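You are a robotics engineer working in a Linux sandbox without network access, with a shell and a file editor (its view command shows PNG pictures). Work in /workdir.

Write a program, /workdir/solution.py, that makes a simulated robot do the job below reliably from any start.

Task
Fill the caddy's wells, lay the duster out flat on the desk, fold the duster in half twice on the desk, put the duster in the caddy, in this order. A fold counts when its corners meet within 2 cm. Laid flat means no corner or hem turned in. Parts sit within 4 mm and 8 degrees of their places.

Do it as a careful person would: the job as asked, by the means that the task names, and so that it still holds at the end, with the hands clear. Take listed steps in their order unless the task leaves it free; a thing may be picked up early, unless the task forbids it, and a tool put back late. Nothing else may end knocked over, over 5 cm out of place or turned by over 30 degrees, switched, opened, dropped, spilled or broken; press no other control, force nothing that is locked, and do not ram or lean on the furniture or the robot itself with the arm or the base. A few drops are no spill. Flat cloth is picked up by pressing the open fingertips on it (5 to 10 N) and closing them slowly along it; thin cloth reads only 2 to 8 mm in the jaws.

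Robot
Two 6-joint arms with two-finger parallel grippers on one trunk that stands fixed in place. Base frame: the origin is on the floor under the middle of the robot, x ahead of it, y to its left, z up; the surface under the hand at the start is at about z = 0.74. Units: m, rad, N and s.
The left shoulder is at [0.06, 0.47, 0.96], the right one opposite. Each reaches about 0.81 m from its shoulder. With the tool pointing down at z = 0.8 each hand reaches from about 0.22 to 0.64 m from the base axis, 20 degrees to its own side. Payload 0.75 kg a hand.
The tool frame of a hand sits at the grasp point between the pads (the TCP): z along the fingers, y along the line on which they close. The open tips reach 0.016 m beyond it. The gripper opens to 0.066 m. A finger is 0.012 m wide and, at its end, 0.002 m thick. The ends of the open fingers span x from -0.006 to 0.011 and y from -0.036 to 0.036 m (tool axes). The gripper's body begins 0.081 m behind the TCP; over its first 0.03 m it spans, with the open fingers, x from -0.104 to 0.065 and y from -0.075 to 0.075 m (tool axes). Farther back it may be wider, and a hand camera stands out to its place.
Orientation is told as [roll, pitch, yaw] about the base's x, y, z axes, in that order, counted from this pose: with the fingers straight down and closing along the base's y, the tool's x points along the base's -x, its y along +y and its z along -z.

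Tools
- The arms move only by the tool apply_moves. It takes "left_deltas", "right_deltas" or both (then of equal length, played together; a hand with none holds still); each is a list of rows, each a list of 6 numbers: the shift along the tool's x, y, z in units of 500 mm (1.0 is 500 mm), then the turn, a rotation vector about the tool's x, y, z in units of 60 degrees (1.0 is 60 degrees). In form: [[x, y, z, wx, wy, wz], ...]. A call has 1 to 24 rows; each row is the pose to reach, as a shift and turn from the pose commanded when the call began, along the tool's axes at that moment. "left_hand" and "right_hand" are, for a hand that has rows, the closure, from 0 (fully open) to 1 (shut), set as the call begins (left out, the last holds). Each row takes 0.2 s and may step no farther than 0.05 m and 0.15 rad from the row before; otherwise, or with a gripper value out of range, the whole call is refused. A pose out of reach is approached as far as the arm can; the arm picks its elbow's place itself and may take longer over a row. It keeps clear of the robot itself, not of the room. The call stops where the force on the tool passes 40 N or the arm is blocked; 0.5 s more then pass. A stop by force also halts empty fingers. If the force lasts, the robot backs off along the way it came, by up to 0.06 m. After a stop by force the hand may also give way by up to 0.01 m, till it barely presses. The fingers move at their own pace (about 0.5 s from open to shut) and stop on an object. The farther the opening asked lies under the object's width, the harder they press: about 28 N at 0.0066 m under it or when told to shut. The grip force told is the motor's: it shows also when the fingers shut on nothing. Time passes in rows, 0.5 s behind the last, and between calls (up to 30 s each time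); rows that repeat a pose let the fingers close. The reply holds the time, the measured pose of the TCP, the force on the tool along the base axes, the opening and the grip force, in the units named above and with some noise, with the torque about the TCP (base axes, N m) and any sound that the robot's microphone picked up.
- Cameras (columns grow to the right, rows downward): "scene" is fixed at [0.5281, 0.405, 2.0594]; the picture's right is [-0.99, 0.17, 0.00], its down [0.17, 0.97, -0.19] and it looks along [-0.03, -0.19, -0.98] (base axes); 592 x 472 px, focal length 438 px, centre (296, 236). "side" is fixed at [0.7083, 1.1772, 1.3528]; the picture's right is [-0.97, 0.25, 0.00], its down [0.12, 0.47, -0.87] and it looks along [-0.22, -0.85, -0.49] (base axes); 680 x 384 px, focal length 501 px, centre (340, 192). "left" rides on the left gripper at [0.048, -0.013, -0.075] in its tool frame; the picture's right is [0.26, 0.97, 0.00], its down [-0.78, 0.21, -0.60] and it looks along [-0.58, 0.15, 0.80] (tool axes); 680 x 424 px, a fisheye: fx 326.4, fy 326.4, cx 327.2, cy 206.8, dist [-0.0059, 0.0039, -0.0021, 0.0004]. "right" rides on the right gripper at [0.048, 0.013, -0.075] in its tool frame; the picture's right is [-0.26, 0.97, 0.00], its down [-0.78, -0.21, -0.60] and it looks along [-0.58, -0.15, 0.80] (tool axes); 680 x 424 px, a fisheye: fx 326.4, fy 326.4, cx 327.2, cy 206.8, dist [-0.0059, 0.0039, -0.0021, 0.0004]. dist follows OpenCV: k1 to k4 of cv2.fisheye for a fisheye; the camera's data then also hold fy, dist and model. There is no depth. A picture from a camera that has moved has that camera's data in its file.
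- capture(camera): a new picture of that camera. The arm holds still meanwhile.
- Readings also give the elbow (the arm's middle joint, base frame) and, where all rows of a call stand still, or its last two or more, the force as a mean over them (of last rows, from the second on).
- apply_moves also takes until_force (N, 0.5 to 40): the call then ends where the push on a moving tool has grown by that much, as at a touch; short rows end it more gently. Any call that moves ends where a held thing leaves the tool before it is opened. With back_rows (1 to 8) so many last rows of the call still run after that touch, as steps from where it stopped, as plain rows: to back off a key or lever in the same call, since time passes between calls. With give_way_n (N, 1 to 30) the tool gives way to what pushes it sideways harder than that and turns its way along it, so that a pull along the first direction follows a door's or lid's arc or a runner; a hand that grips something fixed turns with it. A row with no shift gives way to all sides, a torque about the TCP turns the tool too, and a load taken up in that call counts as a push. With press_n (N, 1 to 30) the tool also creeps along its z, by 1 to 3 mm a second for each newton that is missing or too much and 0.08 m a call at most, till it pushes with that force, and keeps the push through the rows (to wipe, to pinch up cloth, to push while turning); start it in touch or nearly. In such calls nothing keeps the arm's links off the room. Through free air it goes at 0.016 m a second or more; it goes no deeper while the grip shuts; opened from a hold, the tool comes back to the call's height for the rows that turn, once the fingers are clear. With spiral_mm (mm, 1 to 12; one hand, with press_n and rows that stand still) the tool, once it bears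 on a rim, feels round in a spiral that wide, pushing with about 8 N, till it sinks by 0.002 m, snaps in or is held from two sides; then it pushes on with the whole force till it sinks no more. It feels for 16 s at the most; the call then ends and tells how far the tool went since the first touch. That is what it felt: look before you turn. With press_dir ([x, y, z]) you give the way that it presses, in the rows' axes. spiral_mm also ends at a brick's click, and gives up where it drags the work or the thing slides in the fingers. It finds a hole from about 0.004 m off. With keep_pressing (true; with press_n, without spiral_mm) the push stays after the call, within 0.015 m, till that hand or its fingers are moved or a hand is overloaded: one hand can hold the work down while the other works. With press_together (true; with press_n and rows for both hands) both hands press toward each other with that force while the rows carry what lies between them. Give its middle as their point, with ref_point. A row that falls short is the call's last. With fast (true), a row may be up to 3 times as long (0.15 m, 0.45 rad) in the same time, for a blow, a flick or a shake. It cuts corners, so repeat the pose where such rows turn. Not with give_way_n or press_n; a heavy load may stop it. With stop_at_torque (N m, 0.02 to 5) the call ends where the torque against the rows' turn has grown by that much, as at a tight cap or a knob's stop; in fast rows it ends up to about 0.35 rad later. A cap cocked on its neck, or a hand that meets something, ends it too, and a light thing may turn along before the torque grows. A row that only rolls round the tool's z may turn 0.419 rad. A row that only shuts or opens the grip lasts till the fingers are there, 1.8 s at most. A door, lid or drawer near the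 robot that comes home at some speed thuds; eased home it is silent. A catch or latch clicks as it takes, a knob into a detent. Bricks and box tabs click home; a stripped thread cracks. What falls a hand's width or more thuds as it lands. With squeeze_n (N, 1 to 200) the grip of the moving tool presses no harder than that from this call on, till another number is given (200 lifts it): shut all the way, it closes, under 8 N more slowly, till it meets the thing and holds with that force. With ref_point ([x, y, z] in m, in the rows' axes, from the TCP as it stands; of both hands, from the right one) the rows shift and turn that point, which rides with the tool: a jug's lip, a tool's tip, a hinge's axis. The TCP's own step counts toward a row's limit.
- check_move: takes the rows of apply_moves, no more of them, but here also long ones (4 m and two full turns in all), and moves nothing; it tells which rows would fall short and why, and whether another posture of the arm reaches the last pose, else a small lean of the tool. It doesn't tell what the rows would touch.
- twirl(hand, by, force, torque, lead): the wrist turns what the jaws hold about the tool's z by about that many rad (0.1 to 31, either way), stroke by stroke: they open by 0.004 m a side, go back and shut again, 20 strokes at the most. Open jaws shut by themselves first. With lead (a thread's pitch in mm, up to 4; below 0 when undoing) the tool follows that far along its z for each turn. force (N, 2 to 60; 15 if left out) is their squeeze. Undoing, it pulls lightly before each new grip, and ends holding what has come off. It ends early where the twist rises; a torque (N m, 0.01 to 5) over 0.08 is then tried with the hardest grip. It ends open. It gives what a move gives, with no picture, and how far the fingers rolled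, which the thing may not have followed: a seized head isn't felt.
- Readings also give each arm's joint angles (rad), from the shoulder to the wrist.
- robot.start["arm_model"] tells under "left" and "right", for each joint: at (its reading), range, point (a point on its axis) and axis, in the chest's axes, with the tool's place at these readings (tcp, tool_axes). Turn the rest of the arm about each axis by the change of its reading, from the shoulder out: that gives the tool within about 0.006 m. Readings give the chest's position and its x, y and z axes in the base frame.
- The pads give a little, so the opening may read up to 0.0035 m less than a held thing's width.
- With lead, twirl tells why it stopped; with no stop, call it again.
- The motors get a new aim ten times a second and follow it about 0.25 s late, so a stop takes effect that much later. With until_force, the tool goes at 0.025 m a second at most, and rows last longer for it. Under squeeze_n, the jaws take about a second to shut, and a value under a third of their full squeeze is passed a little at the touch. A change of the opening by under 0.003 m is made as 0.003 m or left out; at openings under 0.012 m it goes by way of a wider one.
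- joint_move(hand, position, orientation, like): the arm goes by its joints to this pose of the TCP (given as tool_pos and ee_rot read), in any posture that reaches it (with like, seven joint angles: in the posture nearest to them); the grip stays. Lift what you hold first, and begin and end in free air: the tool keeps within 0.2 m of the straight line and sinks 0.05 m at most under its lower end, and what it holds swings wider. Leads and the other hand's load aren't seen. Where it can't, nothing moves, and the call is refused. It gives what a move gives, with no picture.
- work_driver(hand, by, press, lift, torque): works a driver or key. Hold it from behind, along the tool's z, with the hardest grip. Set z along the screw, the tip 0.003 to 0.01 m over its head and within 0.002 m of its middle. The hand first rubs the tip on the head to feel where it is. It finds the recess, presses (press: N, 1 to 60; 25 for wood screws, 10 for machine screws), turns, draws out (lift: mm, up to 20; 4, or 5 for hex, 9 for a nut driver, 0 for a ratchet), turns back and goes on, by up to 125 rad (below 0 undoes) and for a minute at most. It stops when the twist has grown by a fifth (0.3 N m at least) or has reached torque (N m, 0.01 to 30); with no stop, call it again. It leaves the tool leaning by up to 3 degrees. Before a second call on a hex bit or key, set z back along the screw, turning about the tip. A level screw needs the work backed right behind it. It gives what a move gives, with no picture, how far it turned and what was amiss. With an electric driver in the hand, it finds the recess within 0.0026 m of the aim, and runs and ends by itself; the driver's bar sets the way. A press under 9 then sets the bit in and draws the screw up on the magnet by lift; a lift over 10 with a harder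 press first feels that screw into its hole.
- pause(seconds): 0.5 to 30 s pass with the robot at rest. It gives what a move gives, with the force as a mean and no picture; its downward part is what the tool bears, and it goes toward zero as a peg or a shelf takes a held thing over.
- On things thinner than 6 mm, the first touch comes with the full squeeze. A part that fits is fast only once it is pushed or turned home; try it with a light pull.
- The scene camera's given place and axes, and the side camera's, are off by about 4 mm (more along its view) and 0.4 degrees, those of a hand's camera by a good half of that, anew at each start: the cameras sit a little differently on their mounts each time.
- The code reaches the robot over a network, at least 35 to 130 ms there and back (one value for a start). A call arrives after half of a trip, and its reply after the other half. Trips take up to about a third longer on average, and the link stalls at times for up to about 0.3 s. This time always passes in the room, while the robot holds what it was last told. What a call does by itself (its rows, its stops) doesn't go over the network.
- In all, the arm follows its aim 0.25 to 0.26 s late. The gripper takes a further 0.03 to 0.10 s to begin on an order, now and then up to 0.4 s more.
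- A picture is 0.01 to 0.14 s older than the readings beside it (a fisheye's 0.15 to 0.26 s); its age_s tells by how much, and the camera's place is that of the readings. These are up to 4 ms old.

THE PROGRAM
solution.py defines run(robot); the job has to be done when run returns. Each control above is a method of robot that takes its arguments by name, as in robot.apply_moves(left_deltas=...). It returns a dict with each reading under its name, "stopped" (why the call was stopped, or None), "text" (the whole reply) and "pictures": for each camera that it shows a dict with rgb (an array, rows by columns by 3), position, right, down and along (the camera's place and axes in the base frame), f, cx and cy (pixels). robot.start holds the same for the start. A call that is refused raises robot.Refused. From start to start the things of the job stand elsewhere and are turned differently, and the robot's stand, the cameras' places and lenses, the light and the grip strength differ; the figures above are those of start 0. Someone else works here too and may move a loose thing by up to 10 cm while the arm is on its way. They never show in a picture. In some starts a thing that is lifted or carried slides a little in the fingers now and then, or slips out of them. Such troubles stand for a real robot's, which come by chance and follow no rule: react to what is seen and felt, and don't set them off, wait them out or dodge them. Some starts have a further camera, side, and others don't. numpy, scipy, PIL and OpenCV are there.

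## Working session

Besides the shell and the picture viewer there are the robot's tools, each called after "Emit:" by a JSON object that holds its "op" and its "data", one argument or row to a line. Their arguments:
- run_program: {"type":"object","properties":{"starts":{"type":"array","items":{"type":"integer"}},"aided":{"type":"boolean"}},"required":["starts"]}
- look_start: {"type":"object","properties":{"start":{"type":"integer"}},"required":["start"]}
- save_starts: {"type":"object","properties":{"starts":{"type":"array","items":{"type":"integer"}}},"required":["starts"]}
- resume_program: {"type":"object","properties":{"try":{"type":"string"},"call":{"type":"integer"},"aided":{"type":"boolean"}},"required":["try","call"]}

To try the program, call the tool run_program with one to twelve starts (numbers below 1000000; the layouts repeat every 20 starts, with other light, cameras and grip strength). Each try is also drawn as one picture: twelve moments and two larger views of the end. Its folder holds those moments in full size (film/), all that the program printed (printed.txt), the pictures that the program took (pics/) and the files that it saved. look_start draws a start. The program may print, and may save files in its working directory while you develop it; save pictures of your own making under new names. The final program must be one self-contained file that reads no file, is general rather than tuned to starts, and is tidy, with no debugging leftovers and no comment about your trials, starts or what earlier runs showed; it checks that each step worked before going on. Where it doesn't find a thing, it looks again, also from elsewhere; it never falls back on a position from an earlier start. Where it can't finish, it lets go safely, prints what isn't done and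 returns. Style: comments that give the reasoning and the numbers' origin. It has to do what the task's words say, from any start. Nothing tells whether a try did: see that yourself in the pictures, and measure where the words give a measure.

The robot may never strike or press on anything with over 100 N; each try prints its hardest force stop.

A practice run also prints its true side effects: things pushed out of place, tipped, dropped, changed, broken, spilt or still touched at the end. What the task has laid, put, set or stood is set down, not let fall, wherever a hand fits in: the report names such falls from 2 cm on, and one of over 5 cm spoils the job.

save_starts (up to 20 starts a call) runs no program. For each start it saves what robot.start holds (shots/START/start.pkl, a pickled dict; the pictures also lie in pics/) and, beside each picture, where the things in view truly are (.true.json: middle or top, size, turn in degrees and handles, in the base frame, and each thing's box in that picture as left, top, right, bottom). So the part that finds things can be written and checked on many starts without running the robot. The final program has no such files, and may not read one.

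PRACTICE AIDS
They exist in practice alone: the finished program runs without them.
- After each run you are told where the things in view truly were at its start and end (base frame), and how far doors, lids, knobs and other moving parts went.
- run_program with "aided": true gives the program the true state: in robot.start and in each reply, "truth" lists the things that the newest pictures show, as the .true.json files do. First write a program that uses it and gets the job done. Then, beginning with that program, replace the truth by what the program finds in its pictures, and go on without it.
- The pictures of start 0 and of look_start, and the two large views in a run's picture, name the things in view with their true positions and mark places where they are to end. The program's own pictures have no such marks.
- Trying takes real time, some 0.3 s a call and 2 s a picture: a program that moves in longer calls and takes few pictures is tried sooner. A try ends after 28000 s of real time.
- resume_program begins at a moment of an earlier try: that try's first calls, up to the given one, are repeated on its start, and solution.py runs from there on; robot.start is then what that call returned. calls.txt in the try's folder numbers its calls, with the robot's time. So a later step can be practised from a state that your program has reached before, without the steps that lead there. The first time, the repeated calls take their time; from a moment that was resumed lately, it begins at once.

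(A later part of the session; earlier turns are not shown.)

```bash
cd /workdir && cat src/30_camera.py src/35_solids.py src/50_worker.py
```

```text
# ---------------------------------------------------------------------------------------------
# Pictures
# ---------------------------------------------------------------------------------------------
def sample(image, pixels, border=0.0, nearest=False):
    """The image's values at an array of (column, row)."""
    pixels = np.asarray(pixels, np.float32)
    grid = pixels if pixels.ndim == 3 else pixels.reshape(1, -1, 2)
    values = cv2.remap(image, grid, None, cv2.INTER_NEAREST if nearest else cv2.INTER_LINEAR,
                       borderValue=(border,) * 3)
    return values.reshape(pixels.shape[:-1] + image.shape[2:])


def disc(radius):
    return cv2.getStructuringElement(cv2.MORPH_ELLIPSE, (2 * radius + 1, 2 * radius + 1))


def blobs(mask, least=1):
    """The connected parts of a mask, the largest first."""
    count, labels, stats, _ = cv2.connectedComponentsWithStats(mask.astype(np.uint8))
    order = sorted(range(1, count), key=lambda k: -stats[k, cv2.CC_STAT_AREA])
    return [labels == k for k in order if stats[k, cv2.CC_STAT_AREA] >= least]


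class Shot:
    """A picture with its camera. Colours are told relative to the white desk, which takes out
    the camera's cast and exposure."""

    def __init__(self, data, arm=None):
        self.arm = arm
        self.joints = arm.joints if arm else None
        u, _, vt = np.linalg.svd(np.array([data["right"], data["down"], data["along"]]).T)
        self.given = pose(data["position"], u @ vt)
        self.pose = self.given              # the Survey puts the true pose here
        self.focus = np.array([data["f"], data.get("fy", data["f"])])
        self.centre = np.array([data["cx"], data["cy"]]) - 0.5
        self.bend = data["dist"] if data.get("model") == "fisheye" else None
        rgb = cv2.GaussianBlur(np.asarray(data["rgb"], np.float32), (0, 0), 0.8) + 3
        self.colour = rgb / self.desk_colour(rgb)
        red, green, blue = cv2.split(self.colour)
        self.light = green
        self.white = np.minimum(np.minimum(red, green), blue)
        self.teal_depth = green - red
        self.teal = (green - red) / (green + red)
        self.yellow = (green - blue) / (green + blue)
        # The robot is near black and without hue, as is the border of a fisheye's picture.
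        most = np.maximum(np.maximum(red, green), blue)
        black = ((most < 0.42) & (most - self.white < 0.02 + 0.16 * most)).astype(np.uint8)
        black = cv2.morphologyEx(black, cv2.MORPH_OPEN, disc(3 if arm else 2))
        self.hidden = self.robot = cv2.dilate(black, disc(3 if arm else 2))

    def hide(self, things):
        """Take no edges from where these things are in the picture."""
        self.hidden = self.robot.copy()
        for thing in things:
            if thing.pose is not None:
                for points, _, inward in thing.outlines(thing.pose, self.pose[:3, 3]):
                    if ((points - self.pose[:3, 3]) @ self.pose[:3, 2]).min() > 0:
                        cv2.fillPoly(self.hidden, [np.int32(self.project(points - 0.002 * inward))], 1)

    def desk_colour(self, rgb):
        """Of all that lies where the desk is, the desk has the brightest weakest channel."""
        rows, columns = np.mgrid[0:rgb.shape[0]:4, 0:rgb.shape[1]:4]
        places = self.on_plane(np.dstack([columns, rows]), DESK_Z)
        there = (np.abs(places[..., 0] - 0.55) < 0.35) & (np.abs(places[..., 1] - 0.05) < 0.6)
        colours = rgb[::4, ::4][there] if there.sum() > 300 else rgb.reshape(-1, 3)
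        weakest = colours.min(axis=1)
        return np.median(colours[weakest > 0.78 * np.percentile(weakest, 96)], axis=0)

    def lens(self, angle):
        square = angle * angle
        k = self.bend
        return 1 + square * (k[0] + square * (k[1] + square * (k[2] + square * k[3])))

    def project(self, points, camera=None):
        camera = self.pose if camera is None else camera
        seen = (points - camera[:3, 3]) @ camera[:3, :3]
        if self.bend is None:
            scale = 1 / np.maximum(seen[..., 2], 1e-3)
        else:
            radius = norm(seen[..., :2]) + 1e-12
            angle = np.arctan2(radius, seen[..., 2])
            scale = angle * self.lens(np.minimum(angle, 1.6)) / radius
        return seen[..., :2] * scale[..., None] * self.focus + self.centre

    def rays(self, pixels):
        flat = (np.asarray(pixels, float) - self.centre) / self.focus
        radius = norm(flat)[..., None] + 1e-12
        if self.bend is None:
            angle = np.arctan(radius)
        else:
            angle = radius / self.lens(radius / self.lens(radius))
        return np.concatenate([flat / radius * np.sin(angle), np.cos(angle)], -1) @ self.pose[:3, :3].T

    def on_plane(self, pixels, z):
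        rays = self.rays(pixels)
        length = (z - self.pose[2, 3]) / np.minimum(rays[..., 2], -1e-3)
        return self.pose[:3, 3] + rays * length[..., None]

    def crossings(self, image, edge, reach, least, camera=None):
        """Look across each point of an edge for the image's steepest rise along its normal.

        Gives which points found one, the pixels where, and the normals in the picture.
        """
        points, tangents, normals = edge
        pixels = self.project(points, camera)
        across = unit(self.project(points + 1e-4 * tangents, camera) - pixels)[:, ::-1] * [1, -1]
        across *= np.sign(((self.project(points + 1e-4 * normals, camera) - pixels)
                           * across).sum(1))[:, None]
        steps = np.arange(-reach - 1.5, reach + 1.51, 0.5)
        comb = pixels[:, None] + across[:, None] * steps[None, :, None]
        profile, hidden = sample(image, comb), sample(self.hidden, comb, 1, nearest=True)
        rise = np.where(hidden[:, 4:] | hidden[:, :-4], 0, profile[:, 4:] - profile[:, :-4])
        best = np.clip(rise.argmax(1), 1, rise.shape[1] - 2)
        before, peak, after = (rise[np.arange(len(best)), best + k] for k in (-1, 0, 1))
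        found = (peak > least) & (before > 0) & (after > 0) & (peak >= np.maximum(before, after))
        offset = steps[best + 2] + 0.25 * (before - after) / np.minimum(before - 2 * peak + after, -1e-9)
        return found, pixels + across * offset[:, None], across

    def shows(self, points, camera=None):
        return sample(self.hidden, self.project(points, camera), 1, nearest=True) == 0


class Plan:
    """A grid on a level plane, for seeing a picture from above. Rows run along x, columns along y."""

    def __init__(self, low, high, cell):
        self.low, self.cell = np.asarray(low, float), cell
        self.xy = np.dstack(np.meshgrid(np.arange(low[0], high[0], cell),
                                        np.arange(low[1], high[1], cell), indexing="ij"))

    def view(self, shot, image, z, border=0.0):
        points = np.dstack([self.xy, np.full(self.xy.shape[:2], z)])
        return sample(image, shot.project(points), border)

    def place(self, column_row):
        return self.low + np.asarray(column_row, float)[..., ::-1] * self.cell

    def pixel(self, xy):
        return ((np.asarray(xy)[..., :2] - self.low) / self.cell)[..., ::-1]


# An edge is three arrays: points, tangents, and normals toward the side where the image is higher.
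def straight_edge(a, b, normal, step, trim=0.0):
    a, b = np.asarray(a, float), np.asarray(b, float)
    count = max(3, int(norm(b - a) / step))
    parts = trim + (1 - 2 * trim) * (np.arange(count)[:, None] + 0.5) / count
    return a + parts * (b - a), np.tile(unit(b - a), (count, 1)), np.tile(normal, (count, 1))


def joined(edges):
    return tuple(np.vstack(part) for part in zip(*edges))


def carried(matrix, edge):
    return carry(matrix, edge[0]), edge[1] @ matrix[:3, :3].T, edge[2] @ matrix[:3, :3].T


def rectangle(centre, size):
    return np.asarray(centre) + np.array([[-1, -1], [1, -1], [1, 1], [-1, 1]]) * size / 2


def rim(centre, size, z, step):
    """The rim of a round (size: one diameter) or square hole, with normals pointing outward."""
    if len(size) == 1:
        angles = np.linspace(0, 2 * np.pi, int(np.pi * size[0] / step), endpoint=False)
        out = np.c_[np.cos(angles), np.sin(angles), 0 * angles]
        return np.r_[centre, z] + out * size[0] / 2, np.cross(UP, out), out
    corners = np.c_[rectangle(centre, size), np.full(4, z)]
    return joined(straight_edge(a, b, np.cross(unit(b - a), UP), step, 0.08)
                  for a, b in zip(corners, np.roll(corners, -1, 0)))


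def box_edges(size, eye, step, inner=False):
    """The outline of a box that stands on z = 0, seen from eye, with normals pointing inward;
    with inner, the edges between two faces that are in view instead."""
    half, edges = np.asarray(size) / 2, []
    middle = UP * half[2]
    for k, si, sj in itertools.product(range(3), (-1, 1), (-1, 1)):
        i, j = (k + 1) % 3, (k + 2) % 3
        facing = int(si * (eye - middle)[i] > half[i]) + int(sj * (eye - middle)[j] > half[j])
        if facing == (2 if inner else 1):
            out = si * np.eye(3)[i] + sj * np.eye(3)[j]
            mid, along = middle + out * half, np.eye(3)[k] * half[k]
            normal = si * np.eye(3)[i] - sj * np.eye(3)[j] if inner else -out
            edges.append(straight_edge(mid - along, mid + along, normal, step, 0.04))
    return joined(edges) if edges else None


# ---------------------------------------------------------------------------------------------
# Solids, for keeping the hands off what they aren't to touch
# ---------------------------------------------------------------------------------------------
def lattice(low, high, step):
    """Points that fill a box, no farther apart than step."""
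    marks = [np.linspace(a, b, int(np.ceil((b - a) / step)) + 1) for a, b in zip(low, high)]
    return np.array(list(itertools.product(*marks)))


# In the tool's frame: the fingers' rail, the block beside it, the camera, and the wrist's motors.
# The outer measures are the task's; their division was read from pictures of the hand.
HAND_BODY = np.vstack([lattice((-0.033, -0.078, -0.111), (0.033, 0.078, -0.081), 0.018),
                       lattice((-0.108, -0.026, -0.111), (-0.05, 0.026, -0.081), 0.018),
                       lattice((0.035, -0.032, -0.1), (0.066, 0.032, -0.068), 0.016),
                       lattice((-0.035, -0.035, -0.23), (0.035, 0.035, -0.13), 0.035)])
# A finger is a wedge, 12 by 2 mm at its end and about 40 by 42 mm at the rail.
FINGER = np.array([(x, y, TIP_LENGTH - back) for back in np.arange(0, 0.097, 0.008)
                   for x in (-0.006 - 0.1 * back, 0.006 + 0.2 * back) for y in (0, 0.002 + 0.42 * back)])


def hand_points(opening):
    finger = FINGER + [0, opening / 2, 0]
    return np.vstack([HAND_BODY, finger, finger * [1, -1, 1]])


class Solid:
    """A box or a cylinder. Its pose is that of its foot's middle."""

    def __init__(self, where, size, is_round=False):
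        self.pose, self.size, self.is_round = where, np.asarray(size, float), is_round

    def distance(self, points):
        out = np.abs(carry(inverse(self.pose), points) - UP * self.size[2] / 2)
        if self.is_round:
            out = np.stack([norm(out[..., :2]), 0 * out[..., 0], out[..., 2]], -1)
        out = out - self.size / 2
        return norm(np.maximum(out, 0)) + np.minimum(out.max(-1), 0)


def clearance(points, poses, solids):
    """The least distance to any of the solids that points get when carried through these poses."""
    swept = np.vstack([carry(where, points) for where in poses])
    return min([solid.distance(swept).min() for solid in solids], default=1.0)


# The slab that the arms are bolted to, with 5 mm to spare.
STAND = Solid(pose([-0.105, 0, 0.78]), (0.6, 1.4, 0.14))
DESK = Solid(pose([0.6, 0, 0]), (2, 3, DESK_Z))


# ---------------------------------------------------------------------------------------------
# Getting about and looking
# ---------------------------------------------------------------------------------------------
CLEAR_Z = 0.93                              # empty fingers pass over the tallest thing (0.86) here


class Worker:
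    def __init__(self, robot):
        self.body = Body(robot)
        self.survey = Survey(self.body)
        self.left, self.right = self.body.arms
        self.things = the_things()
        self.cloth = None                   # the duster's outline, as last seen

    def well(self, thing):
        """The pose that a thing has in its well."""
        return on_desk(self.survey.caddy) @ pose([*WELLS[thing.name][0], CADDY_FLOOR])

    def others(self, but=None):
        """The things whose places are known; those in wells go with the caddy."""
        for thing in self.things:
            if thing.in_well and thing is not but:
                thing.pose = self.well(thing)
        return [thing for thing in self.things if thing is not but and thing.pose is not None]

    def obstacles(self, but=None):
        return self.others(but) + [STAND, Solid(on_desk(self.survey.caddy), CADDY_SIZE)]

    def rise(self, arm, z=CLEAR_Z):
        target = arm.over(arm.pose, z)
        if arm.pose[2, 3] < z - 0.015 and target is not None:
            self.body.go({arm: target}, step=0.04)

    def travel(self, arm, target):
        """Take an empty hand to a pose, over everything on the desk."""
        over = arm.over(target, CLEAR_Z)
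        self.rise(arm)
        self.body.swing(arm, target if over is None else over)
        self.body.go({arm: target}, rest=1)

    def park(self, *arms):
        """Fold the arms over the stand, where they hide nothing from the scene camera."""
        for arm in arms:
            home = pose([0.13, 0.23 * arm.side, 1.08], tool_axes(-2.2 * arm.side))
            if gap(arm.pose, home)[0] > 0.05:
                self.rise(arm, 1.0)
                self.body.swing(arm, home)

    def gaze(self, arm, eye, target, yaw):
        """The tool pose that has its camera at eye and shows target just above the fingers."""
        axes = tool_axes(yaw)
        free_view = axes @ unit(np.array([-0.3, 0.08 * arm.side, 0.95]))
        sight = unit(np.asarray(target) - eye)
        axes = turn(unit(np.cross(free_view, sight)) * np.arccos(free_view @ sight)) @ axes
        return pose(eye - axes @ self.survey.mounts[arm][:3, 3], axes)

    def look(self, arm, target, back, height, yaw, reach=12, with_caddy=False):
        """Take a picture of a point with a hand's camera, from so far back toward the shoulder
        (more, if the arm needs it) and so high over it. Yaw counts from the arm's own heading."""
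        out = heading(np.asarray(target) - arm.shoulder)
        for more in np.arange(0, 0.7, 0.02):
            eye = target + np.r_[-(back + more) * toward(out), height]
            view = self.gaze(arm, eye, target, out + yaw)
            if arm.reaches(view):
                break
        self.travel(arm, view)
        shot = self.survey.shoot(arm)
        shot.hide(self.others())
        shot.fitted = self.survey.fit(shot, reach, with_caddy)
        return shot

    def see_caddy(self, arm, doubt):
        """Take a hand's picture and fit the caddy to it, which may be off by about doubt."""
        shot = self.survey.shoot(arm)
        shot.hide(self.others())
        self.survey.loosen(doubt)
        shot.fitted = any(self.survey.fit(shot, reach) for reach in (12, 30))
        return shot

    def overview(self):
        """With the arms out of the way, see where the caddy and the duster are now."""
        self.park(self.left, self.right)
        shot = self.survey.shoot()
        shot.hide([thing for thing in self.others() if thing.in_well])
        self.survey.loosen(0.003)
        if not self.survey.fit(shot, 6):
            self.find_caddy()
        shot.hide([])
        self.cloth = Outline(shot)
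        return shot

    def find_caddy(self):
        """Find the caddy anew, with nothing taken for granted about its place."""
        self.park(self.left, self.right)
        for _ in range(3):
            if self.survey.find_caddy(self.survey.shoot()):
                return
        raise Trouble("the caddy isn't to be seen")

    def calibrate(self):
        """Show the caddy and the desk's edges to each hand from postures that differ in all joints."""
        self.park(self.left, self.right)
        self.survey.find_desk(self.survey.shoot())
        self.find_caddy()
        views = {self.right: ((0.12, 0.36, 0.0), (0.05, 0.3, 1.0), (0.28, 0.27, -0.2), (0.05, 0.3, -1.0)),
                 self.left: ((0.25, 0.38, 0.0), (0.3, 0.27, -0.5), (0.2, 0.3, 0.7))}
        for arm, looks in views.items():
            fitted = 0
            for back, height, yaw in looks:
                middle = np.r_[self.survey.caddy[:2], DESK_Z + CADDY_SIZE[2]]
                fitted += self.look(arm, middle, back, height, yaw, 20 if fitted else 45, True).fitted
            if fitted < 2:
                raise Trouble(f"the {arm.name} hand's camera doesn't make out the caddy")
            if arm is self.left:            # its own part of the desk, too
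                corner = carry(on_desk(self.survey.desk), DESK_CORNERS[3] + [0.15, -0.15, 0])
                self.look(arm, np.maximum(corner, [0.4, 0.45, 0]), 0.0, 0.36, 1.4, 20)
            self.park(arm)
```

```bash
cd /workdir && cat src/60_caddy.py src/65_fill.py
```

```text
# ---------------------------------------------------------------------------------------------
# Shifting the caddy. Its wells may lie beyond the arms' reach, and it may stand where the hands
# need room for the duster. It is slid by a wall of its tray, and put back in the end.
# ---------------------------------------------------------------------------------------------
FLAT_Y = 0.125                              # the duster is laid out about here, where both hands reach
WALL_GRIPS = ([(x, -0.1363, 0.0) for x in (-0.07, 0, 0.07)]         # x, y and the wall's heading
              + [(x, y, np.pi / 2) for x in (-0.1233, 0.1233) for y in (-0.09, -0.04, 0.005)])
WALL_OPENING = 0.032
EASY_REACH = 0.6                            # from the shoulder, with the fingers straight down


def spots_of(places, points):
    """Where points of the caddy are when it stands at each of these (x, y, yaw)."""
    spots = np.exp(1j * places[:, 2:]) * (np.asarray(points) @ [1, 1j])
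    return np.stack([spots.real, spots.imag], -1) + places[:, None, :2]


def room_at(places, points):
    """How far the nearest of these points is from the caddy at each of these places."""
    local = ((points @ [1, 1j]) - (places[:, :2] @ [1, 1j])[:, None]) * np.exp(-1j * places[:, 2:])
    out = np.abs(np.stack([local.real, local.imag], -1)) - CADDY_SIZE[:2] / 2
    return (norm(np.maximum(out, 0)) + np.minimum(out.max(-1), 0)).min(1)


class Porter(Worker):
    def caddy_goal(self, cost_of):
        """The best place that the caddy can be slid to without touching anything (or None).

        A cost of 1 is worth 0.1 m or 45 degrees of sliding, and so is sliding it at all.
        """
        now, desk = self.survey.caddy, self.survey.desk
        moves = lattice((-20, -20, -18), (20, 20, 18), 1) * [0.02, 0.02, np.pi / 18]
        corners = spots_of(now + moves, rectangle((0, 0), CADDY_SIZE[:2])) - desk[:2]
        # It may jut out a little over the desk's right end; the wall behind it mustn't touch.
        fits = ((corners > -DESK_SIZE / 2 - [0, 0.07]) & (corners < DESK_SIZE / 2 - 0.01)).all((1, 2))
        fits &= corners[..., 0].min(1) + desk[0] > STAND_FRONT + 0.03
        fits &= self.holdable(now + moves, [self.right], EASY_REACH - 0.015)
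        cost = cost_of(now + moves) + np.where(
            moves.any(1), np.where(fits, 1, np.inf) + norm(moves[:, :2]) / 0.1 + np.abs(moves[:, 2]) / 0.8, 0)
        order = np.argsort(cost)[:min(4000, np.isfinite(cost).sum())]
        points = [thing.filling(thing.pose)[:, :2] for thing in self.others() if not thing.in_well]
        points = np.vstack(points + [self.cloth.points[::10] if self.cloth.found else np.zeros((1, 2))])
        points = np.unique(np.round(points / 0.008), axis=0) * 0.008
        if not len(order):
            return None
        # It strays by up to 2 cm from its way, so nothing may come nearer than it is or than that.
        ways = [now + part * moves[order] for part in np.linspace(0, 1, 13)]
        room = np.min([np.where(self.holdable(places, self.body.arms, EASY_REACH + 0.04 * (k < 5)),
                                room_at(places, points), -1) for k, places in enumerate(ways)], 0)
        room[~moves[order].any(1)] = 1
        cost = cost[order] + np.where(room < min(0.02, room_at(now[None], points)[0] - 0.002), np.inf,
                                      np.maximum(0.045 - room, 0) / 0.025)
        return now + moves[order[cost.argmin()]] if np.isfinite(cost.min()) else None

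    @staticmethod
    def holdable(places, arms, reach):
        grips = spots_of(places, np.array(WALL_GRIPS)[:, :2])
        return np.min([norm(grips - arm.shoulder[:2]).min(1) for arm in arms], 0) < reach

    @staticmethod
    def in_the_way(places):
        """Whether the caddy would stand where the duster or the right hand has to go. At the far
        right corner the hand leans back, with its camera low; the filled wells stand higher."""
        right = FLAT_Y - DUSTER_SIDE / 2
        hem, back = lattice((0.28, right), (0.7, right + 0.2), 0.04), np.array([[0.56, right - 0.04]])
        wells = spots_of(places, [middle for middle, _ in WELLS.values()])
        return ((room_at(places, hem) < 0.05) | (room_at(places, back) < 0.08)
                | (wells[..., 1].max(1) > right - 0.14) | (norm(wells - back).min(1) < 0.16))

    def wall_grip(self, places):
        """The arm and the grip (in the caddy's frame) that last longest along these places."""
        move, options = places[-1] - places[0], []
        twist = 0.7 * np.clip(move[2] / 0.3, -1, 1)
        things = [(thing.in_well, thing) for thing in self.others()]
        for arm, (x, y, along), flip, lean in itertools.product(
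                self.body.arms, WALL_GRIPS, (0, np.pi), (0, 0.25, -0.25, 0.5, -0.5)):
            grip = pose([x, y, CADDY_SIZE[2] - 0.003], tool_axes(along + flip, lean))
            first = on_desk(places[0]) @ grip
            if not arm.reaches(shifted(first, UP * 0.05), first):
                continue
            count, last = 0, first
            for place in places:
                hands = [twisted(on_desk(place) @ grip, twist * part) for part in (0, 1)]
                back = on_desk(places[0]) @ inverse(on_desk(place))     # what rides along stays put
                points = hand_points(WALL_OPENING)
                if not arm.reaches(last, *hands) or clearance(points, hands, [STAND]) < 0.01 or any(
                        clearance(points, [back @ hand if rides else hand for hand in hands], [thing]) < 0.008
                        for rides, thing in things):
                    break
                count, last = count + 1, hands[0]
            # The grip is little more than a pivot: it does best in line with the way, and pulling.
            lever = about_z(places[0][2])[:2, :2] @ [x, y]
            strain = abs(lever @ left_of(move)) * 30 - lever @ move[:2] * 10
            options.append((-count + abs(lean) + strain + 0.3 * (lean < 0), count, arm, grip))
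        options = [option for option in options if option[1] > 1]
        return min(options, key=lambda option: option[0])[1:] if options else None

    def stroke(self, goal):
        """Slide the caddy toward a place as far as one grip allows."""
        now = self.survey.caddy
        move = goal - now
        places = np.linspace(now, goal, int(np.ceil(max(norm(move[:2]) / 0.03, abs(move[2]) / 0.17))) + 1)
        choice = self.wall_grip(places)
        if choice is None:
            raise Trouble("no hand can take hold of the caddy")
        count, arm, grip = choice
        self.body.grip({arm: WALL_OPENING})
        self.travel(arm, shifted(on_desk(now) @ grip, UP * 0.05))
        if not self.see_caddy(arm, 0.004).fitted or norm(self.survey.caddy - now) > 0.06:
            return
        self.body.settle({arm: shifted(on_desk(self.survey.caddy) @ grip, UP * 0.025)}, 0.002)
        self.body.go({arm: on_desk(self.survey.caddy) @ grip}, step=0.015, rest=1)
        if arm.pose[2, 3] < RIM_Z + 0.006:  # else a finger has come down on the wall
            self.body.grip({arm: 0}, rows=2, squeeze_n=200)
            self.drag_caddy(arm, grip, list(places[1:count]) + [places[count - 1]] * 3)
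        self.body.grip({arm: WALL_OPENING})
        self.rise(arm, RIM_Z + 0.06)

    def drag_caddy(self, arm, grip, places):
        """The pads are narrow, so the caddy turns only once the hand is twisted well ahead of it."""
        twist, along = 0.0, unit(np.cross(UP, grip[:3, 1]))
        for place in places:
            hand = twisted(on_desk(place) @ grip, twist)
            if not arm.reaches(arm.pose, hand) or arm.width < 0.001:
                return
            stopped = self.body.go({arm: hand}, step=0.015, rest=1)
            # Guess its place from where the hand is, and let the scene camera correct that.
            yaw = place[2] - 0.3 * (place[2] - self.survey.caddy[2])
            self.survey.reset("caddy", np.r_[(arm.pose[:3, 3] - about_z(yaw) @ grip[:3, 3])[:2], yaw],
                              [0.01, 0.01, 0.1])
            shot = self.survey.shoot()
            shot.hide(self.others())
            if not self.survey.fit(shot, 12) or (stopped and "force" in stopped):
                return
            slid = carry(inverse(on_desk(self.survey.caddy)), arm.pose[:3, 3]) - grip[:3, 3]
            miss = wrap(place[2] - self.survey.caddy[2])
            if norm(slid) > 0.025 or abs(miss) > 0.35 or (np.all(place == places[-1]) and abs(miss) < 0.035):
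                return
            place_along = along * (slid @ along)
            grip, twist = shifted(grip, 0.7 * place_along), np.clip(twist + 1.2 * miss, -0.9, 0.9)

    def slide_caddy(self, goal, within=0.012):
        """The goal's yaw tells the way round. Tells whether the caddy got there."""
        turned_so_far = self.survey.caddy[2]
        for strokes in range(8):
            turned_so_far += wrap(self.survey.caddy[2] - turned_so_far)
            move = np.r_[goal[:2] - self.survey.caddy[:2], goal[2] - turned_so_far]
            there = norm(move[:2]) < within and abs(move[2]) < 6 * within
            if there or strokes == 7:
                return there
            self.stroke(self.survey.caddy + move)
            self.overview()


def twisted(where, angle):
    return pose(where[:3, 3], about_z(angle) @ where[:3, :3])


# ---------------------------------------------------------------------------------------------
# Filling the wells. They leave only 1.2 mm of play and have no chamfer, so each thing is lined up
# in the picture of the hand that holds it.
# ---------------------------------------------------------------------------------------------
BEFORE = pose(-UP * 0.06)                   # the last look before a grasp is from here


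class Filler(Porter):
    def examine(self, thing, point):
        """Look closely at a spot. If the thing is there, note how it stands or lies."""
        arm = min(self.body.arms, key=lambda arm: norm(point - arm.shoulder) + 0.25 * (arm is self.left))
        in_tray = np.all(np.abs(carry(inverse(on_desk(self.survey.caddy)), point)[:2]) < CADDY_SIZE[:2] / 2)
        thing.pose = None
        for back, yaw in ((0.07, 0.0), (0.0, 0.8)):
            shot = self.look(arm, np.r_[point[:2], RIM_Z], back, 0.23, yaw, 12, in_tray)
            if norm(point[:2] - self.well(thing)[:2, 3]) < 0.03 and self.seated(thing, shot):
                return True
            where, share = thing.search(shot, point, DESK_Z + CADDY_FLOOR * in_tray)
            if share > 0.68:
                thing.pose, thing.at_rest = where, True
            if share > 0.68 or share < 0.3:
                break
        return thing.pose is not None

    def take_stock(self):
        """See where everything is, and look closely at what isn't where it was."""
        shot = self.overview()
        for thing in self.things:
            if thing.in_well:
                continue
            spots = thing.spots(shot, self.survey.desk)
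            if thing.pose is not None:
                last = carry(thing.pose, thing.parts[0][1].mean(0))
                if any(norm((spot - last)[:2]) < 0.025 for spot in spots[:2]) and thing.at_rest:
                    continue
                spots.insert(1, last)
            if not any(self.examine(thing, spot) for spot in spots) and not self.hunt(thing):
                raise Trouble(f"the {thing.name} isn't to be seen")

    def hunt(self, thing):
        """Search the desk with the hands' cameras."""
        for arm, x, y in ((self.right, 0.4, -0.4), (self.right, 0.4, -0.1), (self.right, 0.65, -0.25),
                          (self.left, 0.45, 0.15), (self.left, 0.5, 0.45)):
            shot = self.look(arm, np.array([x, y, DESK_Z]), 0.08, 0.42, 0.0)
            if any(self.examine(thing, spot) for spot in thing.spots(shot, self.survey.desk)[:2]):
                return True
            self.park(self.left, self.right)
        return False

    def grasps(self, thing, arm, least_lean):
        """(cost, grasp in the thing's frame, width there) of all that this arm can do now."""
        solids, found = self.obstacles(thing), []
        for yaw in np.arange(0, 2 * np.pi, np.pi / 12 if thing.is_round else np.pi / 2):
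            width = 2 * thing.parts[-1][1][:, 0].max() if thing.is_round else abs(
                left_of(toward(yaw))) @ thing.size[:2]
            points = hand_points(min(width + 0.026, FULL_OPENING))
            for lean, back in itertools.product(np.arange(least_lean, 1.3, 0.15), (0, 0.008)):
                grasp = pose(UP * thing.hold, tool_axes(yaw, lean)) @ pose(-UP * back)
                hand = thing.pose @ grasp
                way = [shifted(hand @ BEFORE, UP * 0.03), hand @ BEFORE, between(hand @ BEFORE, hand, 0.5),
                       hand, shifted(hand, UP * 0.03), shifted(hand, UP * 0.06)]
                if hand[2, 2] > -0.45 or abs(hand[2, 1]) > 0.3 or not arm.reaches(*way):
                    continue
                room = min(clearance(points, way, solids), clearance(HAND_BODY, way, [thing, DESK]),
                           clearance(points, [hand], [DESK]) + 0.005)
                if room > 0.005:
                    found.append((self.strain(arm, hand, room) + 0.5 * abs(lean) + 30 * back
                                  + 10 * width, grasp, width))
        return sorted(found, key=lambda entry: entry[0])

    @staticmethod
    def strain(arm, hand, room):
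        """A pose costs the more, the tighter the room, the straighter the elbow and the farther the
        wrist is rolled."""
        joints = arm.solve(hand)
        return max(0.02 - room, 0) * 40 + max(0.75 - joints[2], 0) + 0.05 * joints[5] ** 2

    def way_between(self, arm, thing, grasp, hand, goal, least=0.01):
        """The lowest clear way for a held thing: if it slips out, it doesn't fall far."""
        points = np.vstack([hand_points(0.04), thing.filling(inverse(grasp))])
        for z in (RIM_Z + 0.018, 0.84, 0.88):
            ends = [arm.over(end, z + end[2, 3] - thing.filling(end @ inverse(grasp))[:, 2].min())
                    for end in (hand, goal)]
            if ends[0] is None or ends[1] is None:
                return None
            way = arm.arc(*ends, step=0.025)
            if clearance(points, way, self.obstacles(thing) + [DESK]) > least:
                return line(hand, ends[0], 0.015) + way + line(ends[1], goal, 0.02)
        return None

    def plan_move(self, thing, goals, least_lean):
        """The cheapest (arm, grasp, width, goal) that takes a thing to one of the (cost, pose)."""
        solids, plans = self.obstacles(thing), []
        for arm in self.body.arms:
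            near = [(cost, goal) for cost, goal in goals if norm((goal[:3, 3] - arm.shoulder)[:2]) < 0.76]
            for cost, grasp, width in self.grasps(thing, arm, least_lean)[:40] if near else []:
                if plans and cost > min(plan[0] for plan in plans) + 0.2:
                    break
                for extra, goal in near:
                    way = [shifted(goal @ grasp, UP * z) for z in (0.05, 0.025, 0)]
                    if arm.reaches(*way):
                        room = min(clearance(hand_points(width + 0.012), way, solids) + 0.006,
                                   clearance(HAND_BODY, way, solids + [DESK]))
                        if room > 0.005:
                            plans.append((cost + extra + self.strain(arm, way[-1], room), arm, grasp, width, goal))
        for _, arm, grasp, width, goal in sorted(plans, key=lambda plan: plan[0])[:30]:
            if self.way_between(arm, thing, grasp, thing.pose @ grasp, shifted(goal @ grasp, UP * 0.05)):
                return arm, grasp, width, goal
        return None

    def plan_to_well(self, thing):
        """The camera has to be on the side that the thing's foot swings to, so no negative lean."""
        yaws = np.arange(0, 2 * np.pi, np.pi / 12 if thing.is_round else np.pi)
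        return self.plan_move(thing, [(0, twisted(self.well(thing), yaw)) for yaw in yaws], 0)

    def plan_to_desk(self, thing):
        """To a free spot in easy reach of the right hand, clear of where the caddy may turn."""
        desk = self.survey.desk
        spots = lattice((0.29, -0.6, DESK_Z), (0.56, 0.06, DESK_Z), 0.03)
        room = np.min([solid.distance(spots + UP * 0.02) for solid in self.others(thing)]
                      + [norm(spots[:, :2] - self.survey.caddy[:2]) - 0.21,
                         (DESK_SIZE / 2 - np.abs(spots[:, :2] - desk[:2])).min(1) + 0.02]
                      + [norm(spots[:, None, :2] - self.cloth.points).min(1)] * self.cloth.found, 0)
        out = norm((spots - self.right.shoulder)[:, :2])
        costs = 3 * norm(spots - thing.pose[:3, 3]) + 30 * np.maximum(0.09 - room, 0)
        costs[(room < 0.055) | (out < 0.3) | (out > EASY_REACH - 0.02)] = np.inf
        best = [k for k in np.argsort(costs) if np.isfinite(costs[k])]
        return self.plan_move(thing, [(costs[k], pose(spots[k], about_z(yaw))) for k in best[:6] + best[6::5]
                                      for yaw in np.arange(0, 2 * np.pi, np.pi / 4)], -1.2)

    def pick(self, arm, thing, grasp, width):
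        """Tells whether the thing is in the fingers."""
        self.body.grip({arm: min(width + 0.026, FULL_OPENING)})
        self.travel(arm, thing.pose @ grasp @ BEFORE)
        for before in (True, False):
            shot = self.survey.shoot(arm)
            shot.hide(self.others(thing))
            where, share = thing.fit_resting(shot, thing.pose, 30 if before else 12)
            moved = gap(where, thing.pose)[0]
            if share < 0.55 or not arm.reaches(where @ grasp):
                thing.pose = None
                return False
            # The play in the gears shifts camera and fingers alike, so aim by the picture.
            thing.pose, aim = where, arm.pose @ inverse(self.survey.hand(shot)) @ where @ grasp
            if before and moved > 0.004:
                self.body.go({arm: aim @ BEFORE})
            self.body.settle({arm: aim}, 0.0015, 2, step=0.02)
        self.body.grip({arm: 0}, rows=2, squeeze_n=200)
        if thing.name == "dry sponge":
            thing.squash = 1 + np.abs(grasp[:3, 1]).round() * (arm.width / width - 1)
        thing.held, thing.held_width, thing.at_rest = inverse(grasp), arm.width, False
        return arm.width > 0.3 * width

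    def see_held(self, arm, thing, shot):
        """Where the held thing is. It may have slid or swung between the pads."""
        if arm.width < 0.5 * thing.held_width:
            return None
        shot.hide(self.others(thing))
        hand, best = self.survey.hand(shot), (None, 0.45)
        for slide, swing in [(0, 0)] + list(itertools.product((0, 0.008, 0.018), (0, 0.2, -0.2))):
            where, share = thing.fit(shot, hand @ nudge([0, 0, slide, 0, swing, 0]) @ thing.held, hand,
                                     (0.004, 0.002, 0.004, 0.015, 0.05, 0.02), 20, 0.18)
            best = max(best, (where, share), key=lambda fit: fit[1])
            if best[1] > 0.8:
                break
        if best[0] is not None:
            thing.pose, thing.held = best[0], inverse(hand) @ best[0]
        return best[0]

    def bring(self, arm, thing, goal):
        """Carry the held thing to a pose. Tells whether it is still in the fingers."""
        grasp = inverse(thing.held)
        way = (self.way_between(arm, thing, grasp, arm.pose, goal @ grasp)
               or self.way_between(arm, thing, grasp, arm.pose, goal @ grasp, 0.0))
        stopped = self.body.follow({arm: way}, rest=1) if way else "no way"
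        thing.pose = arm.pose @ thing.held
        return not stopped and arm.width > 0.5 * thing.held_width

    def aim_held(self, arm, thing, seen, goal, z):
        """The tool pose that stands the held thing upright over its goal, with its foot at z."""
        spin = heading((seen[:3, :3] @ goal[:3, :3].T)[:2, 0])
        goal = twisted(goal, spin if thing.is_round else np.pi * np.round(spin / np.pi))
        return shifted(goal, UP * (z - goal[2, 3])) @ inverse(seen) @ arm.pose

    def insert(self, arm, thing):
        """From just over its well, put the held thing in. Tells whether it went down all the way."""
        for attempt in range(4):
            for step in range(6):
                shot = self.see_caddy(arm, 0.001 if step else 0.003)
                seen = self.see_held(arm, thing, shot)
                if seen is None or not shot.fitted:
                    return False
                aim = self.aim_held(arm, thing, seen, self.well(thing), RIM_Z + 0.005)
                miss = carry(aim @ inverse(arm.pose), carry(seen, block(thing.size * [0.7, 0.7, 0]))) - carry(
                    seen, block(thing.size * [0.7, 0.7, 0]))
                self.trace(thing, seen, miss, shot)
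                if not arm.reaches(aim) or norm(miss).max() > 0.04:
                    return False
                if norm(miss[:, :2]).max() < 0.0006 + 0.0002 * step and norm(miss).max() < 0.004:
                    break
                self.body.settle({arm: aim}, 0.0005, 2)
            down = shifted(aim, -UP * 0.016)
            self.body.follow({arm: line(aim, down, 0.004)}, rest=1)
            if arm.pose[2, 3] < down[2, 3] + 0.005:
                thing.in_well = True
                floor = self.aim_held(arm, thing, arm.pose @ thing.held, self.well(thing), DESK_Z + CADDY_FLOOR)
                floor = shifted(down, UP * (floor[2, 3] - down[2, 3] - 0.001))
                self.body.follow({arm: line(down, floor, 0.007)}, rest=1)
                seen = self.see_held(arm, thing, self.survey.shoot(arm))
                if seen is None or seen[2, 3] < DESK_Z + CADDY_FLOOR + 0.012:
                    return True             # if it has left the fingers, it can only have gone down
                thing.in_well = False
            self.body.go({arm: shifted(aim, UP * 0.003)}, step=0.008, rest=1)
        return False

    def release(self, arm, thing, width):
        self.body.grip({arm: min(width + 0.012, FULL_OPENING)}, rows=2)
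        thing.squash = np.ones(3)
        self.rise(arm, arm.pose[2, 3] + 0.06)

    def seated(self, thing, shot):
        """Note whether a hand's picture shows the thing down in its well."""
        shot.hide(self.others(thing))
        thing.in_well, well = True, self.well(thing)
        where, share = thing.fit(shot, well, shifted(well, UP * 0.02), (0.002, 0.002, 0.002, 0.02, 0.02, 0.03), 12)
        self.trace(thing, where, share, shot)
        thing.in_well = share > 0.6 and gap(where, well)[0] < 0.012
        return thing.in_well

    def set_down(self, arm, thing, width, goal):
        """Stand the held thing on the desk."""
        if self.bring(arm, thing, shifted(goal, UP * 0.015)):
            seen = self.see_held(arm, thing, self.survey.shoot(arm))
            seen = thing.pose if seen is None else seen
            aim = self.aim_held(arm, thing, seen, twisted(goal, heading(seen[:2, 0]) - heading(goal[:2, 0])), DESK_Z)
            self.body.go({arm: shifted(aim, UP * 0.006)}, step=0.01)
            self.body.go({arm: shifted(aim, -UP * 0.002)}, step=0.004, rest=1)
        thing.pose = arm.pose @ thing.held
        self.release(arm, thing, width)

    def move_thing(self, thing, plan, to_well):
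        arm, grasp, width, goal = plan
        stood = thing.pose
        if not self.pick(arm, thing, grasp, width):
            self.release(arm, thing, FULL_OPENING)
        elif not to_well:
            self.set_down(arm, thing, width, goal)
        elif self.bring(arm, thing, shifted(goal, UP * 0.05)) and self.insert(arm, thing):
            self.release(arm, thing, width)
            self.seated(thing, self.see_caddy(arm, 0.002))
        elif arm.width > 0.5 * thing.held_width:
            self.set_down(arm, thing, width, stood)
        else:
            self.release(arm, thing, width)
            thing.pose = None

    def filling_place(self, limit):
        """Where the caddy should stand so that the right hand has no farther than limit to go."""
        def cost_of(places):
            wells = spots_of(places, [WELLS[thing.name][0] for thing in self.things if not thing.in_well])
            out = norm(wells - self.right.shoulder[:2]).max(1)
            return np.where(out > limit, np.inf, np.maximum(out - EASY_REACH, 0) / 0.04) + self.in_the_way(places)
        return self.caddy_goal(cost_of)

    def next_move(self):
        """(thing, plan, whether it goes into its well), or None."""
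        loose = [thing for thing in self.things if not thing.in_well]
        for thing in loose:
            plan = self.plan_to_well(thing)
            if plan:
                return thing, plan, True
        # Nothing can go in from where it is. Stand aside what hems the caddy in, lies or is far off.
        for thing in sorted(loose, key=lambda thing: norm(thing.pose[:2, 3] - self.survey.caddy[:2])):
            if (norm(thing.pose[:2, 3] - self.survey.caddy[:2]) < 0.25 or thing.pose[2, 2] < 0.9
                    or norm((thing.pose[:3, 3] - self.right.shoulder)[:2]) > EASY_REACH):
                plan = self.plan_to_desk(thing)
                if plan:
                    return thing, plan, False
        return None

    def fill_wells(self):
        limit, placed = EASY_REACH + 0.045, False
        for _ in range(20):
            self.take_stock()
            if all(thing.in_well for thing in self.things):
                return
            goal = None if placed else self.filling_place(limit)
            if goal is not None:
                placed = True
                if np.any(goal != self.survey.caddy):
                    self.slide_caddy(goal, 0.02)
                    continue
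            move = self.next_move()
            if move:
                self.move_thing(*move)
            else:
                limit, placed = limit - 0.025, False
        raise Trouble("not all things could be put in their wells")

    def trace(self, *args):
        pass
```

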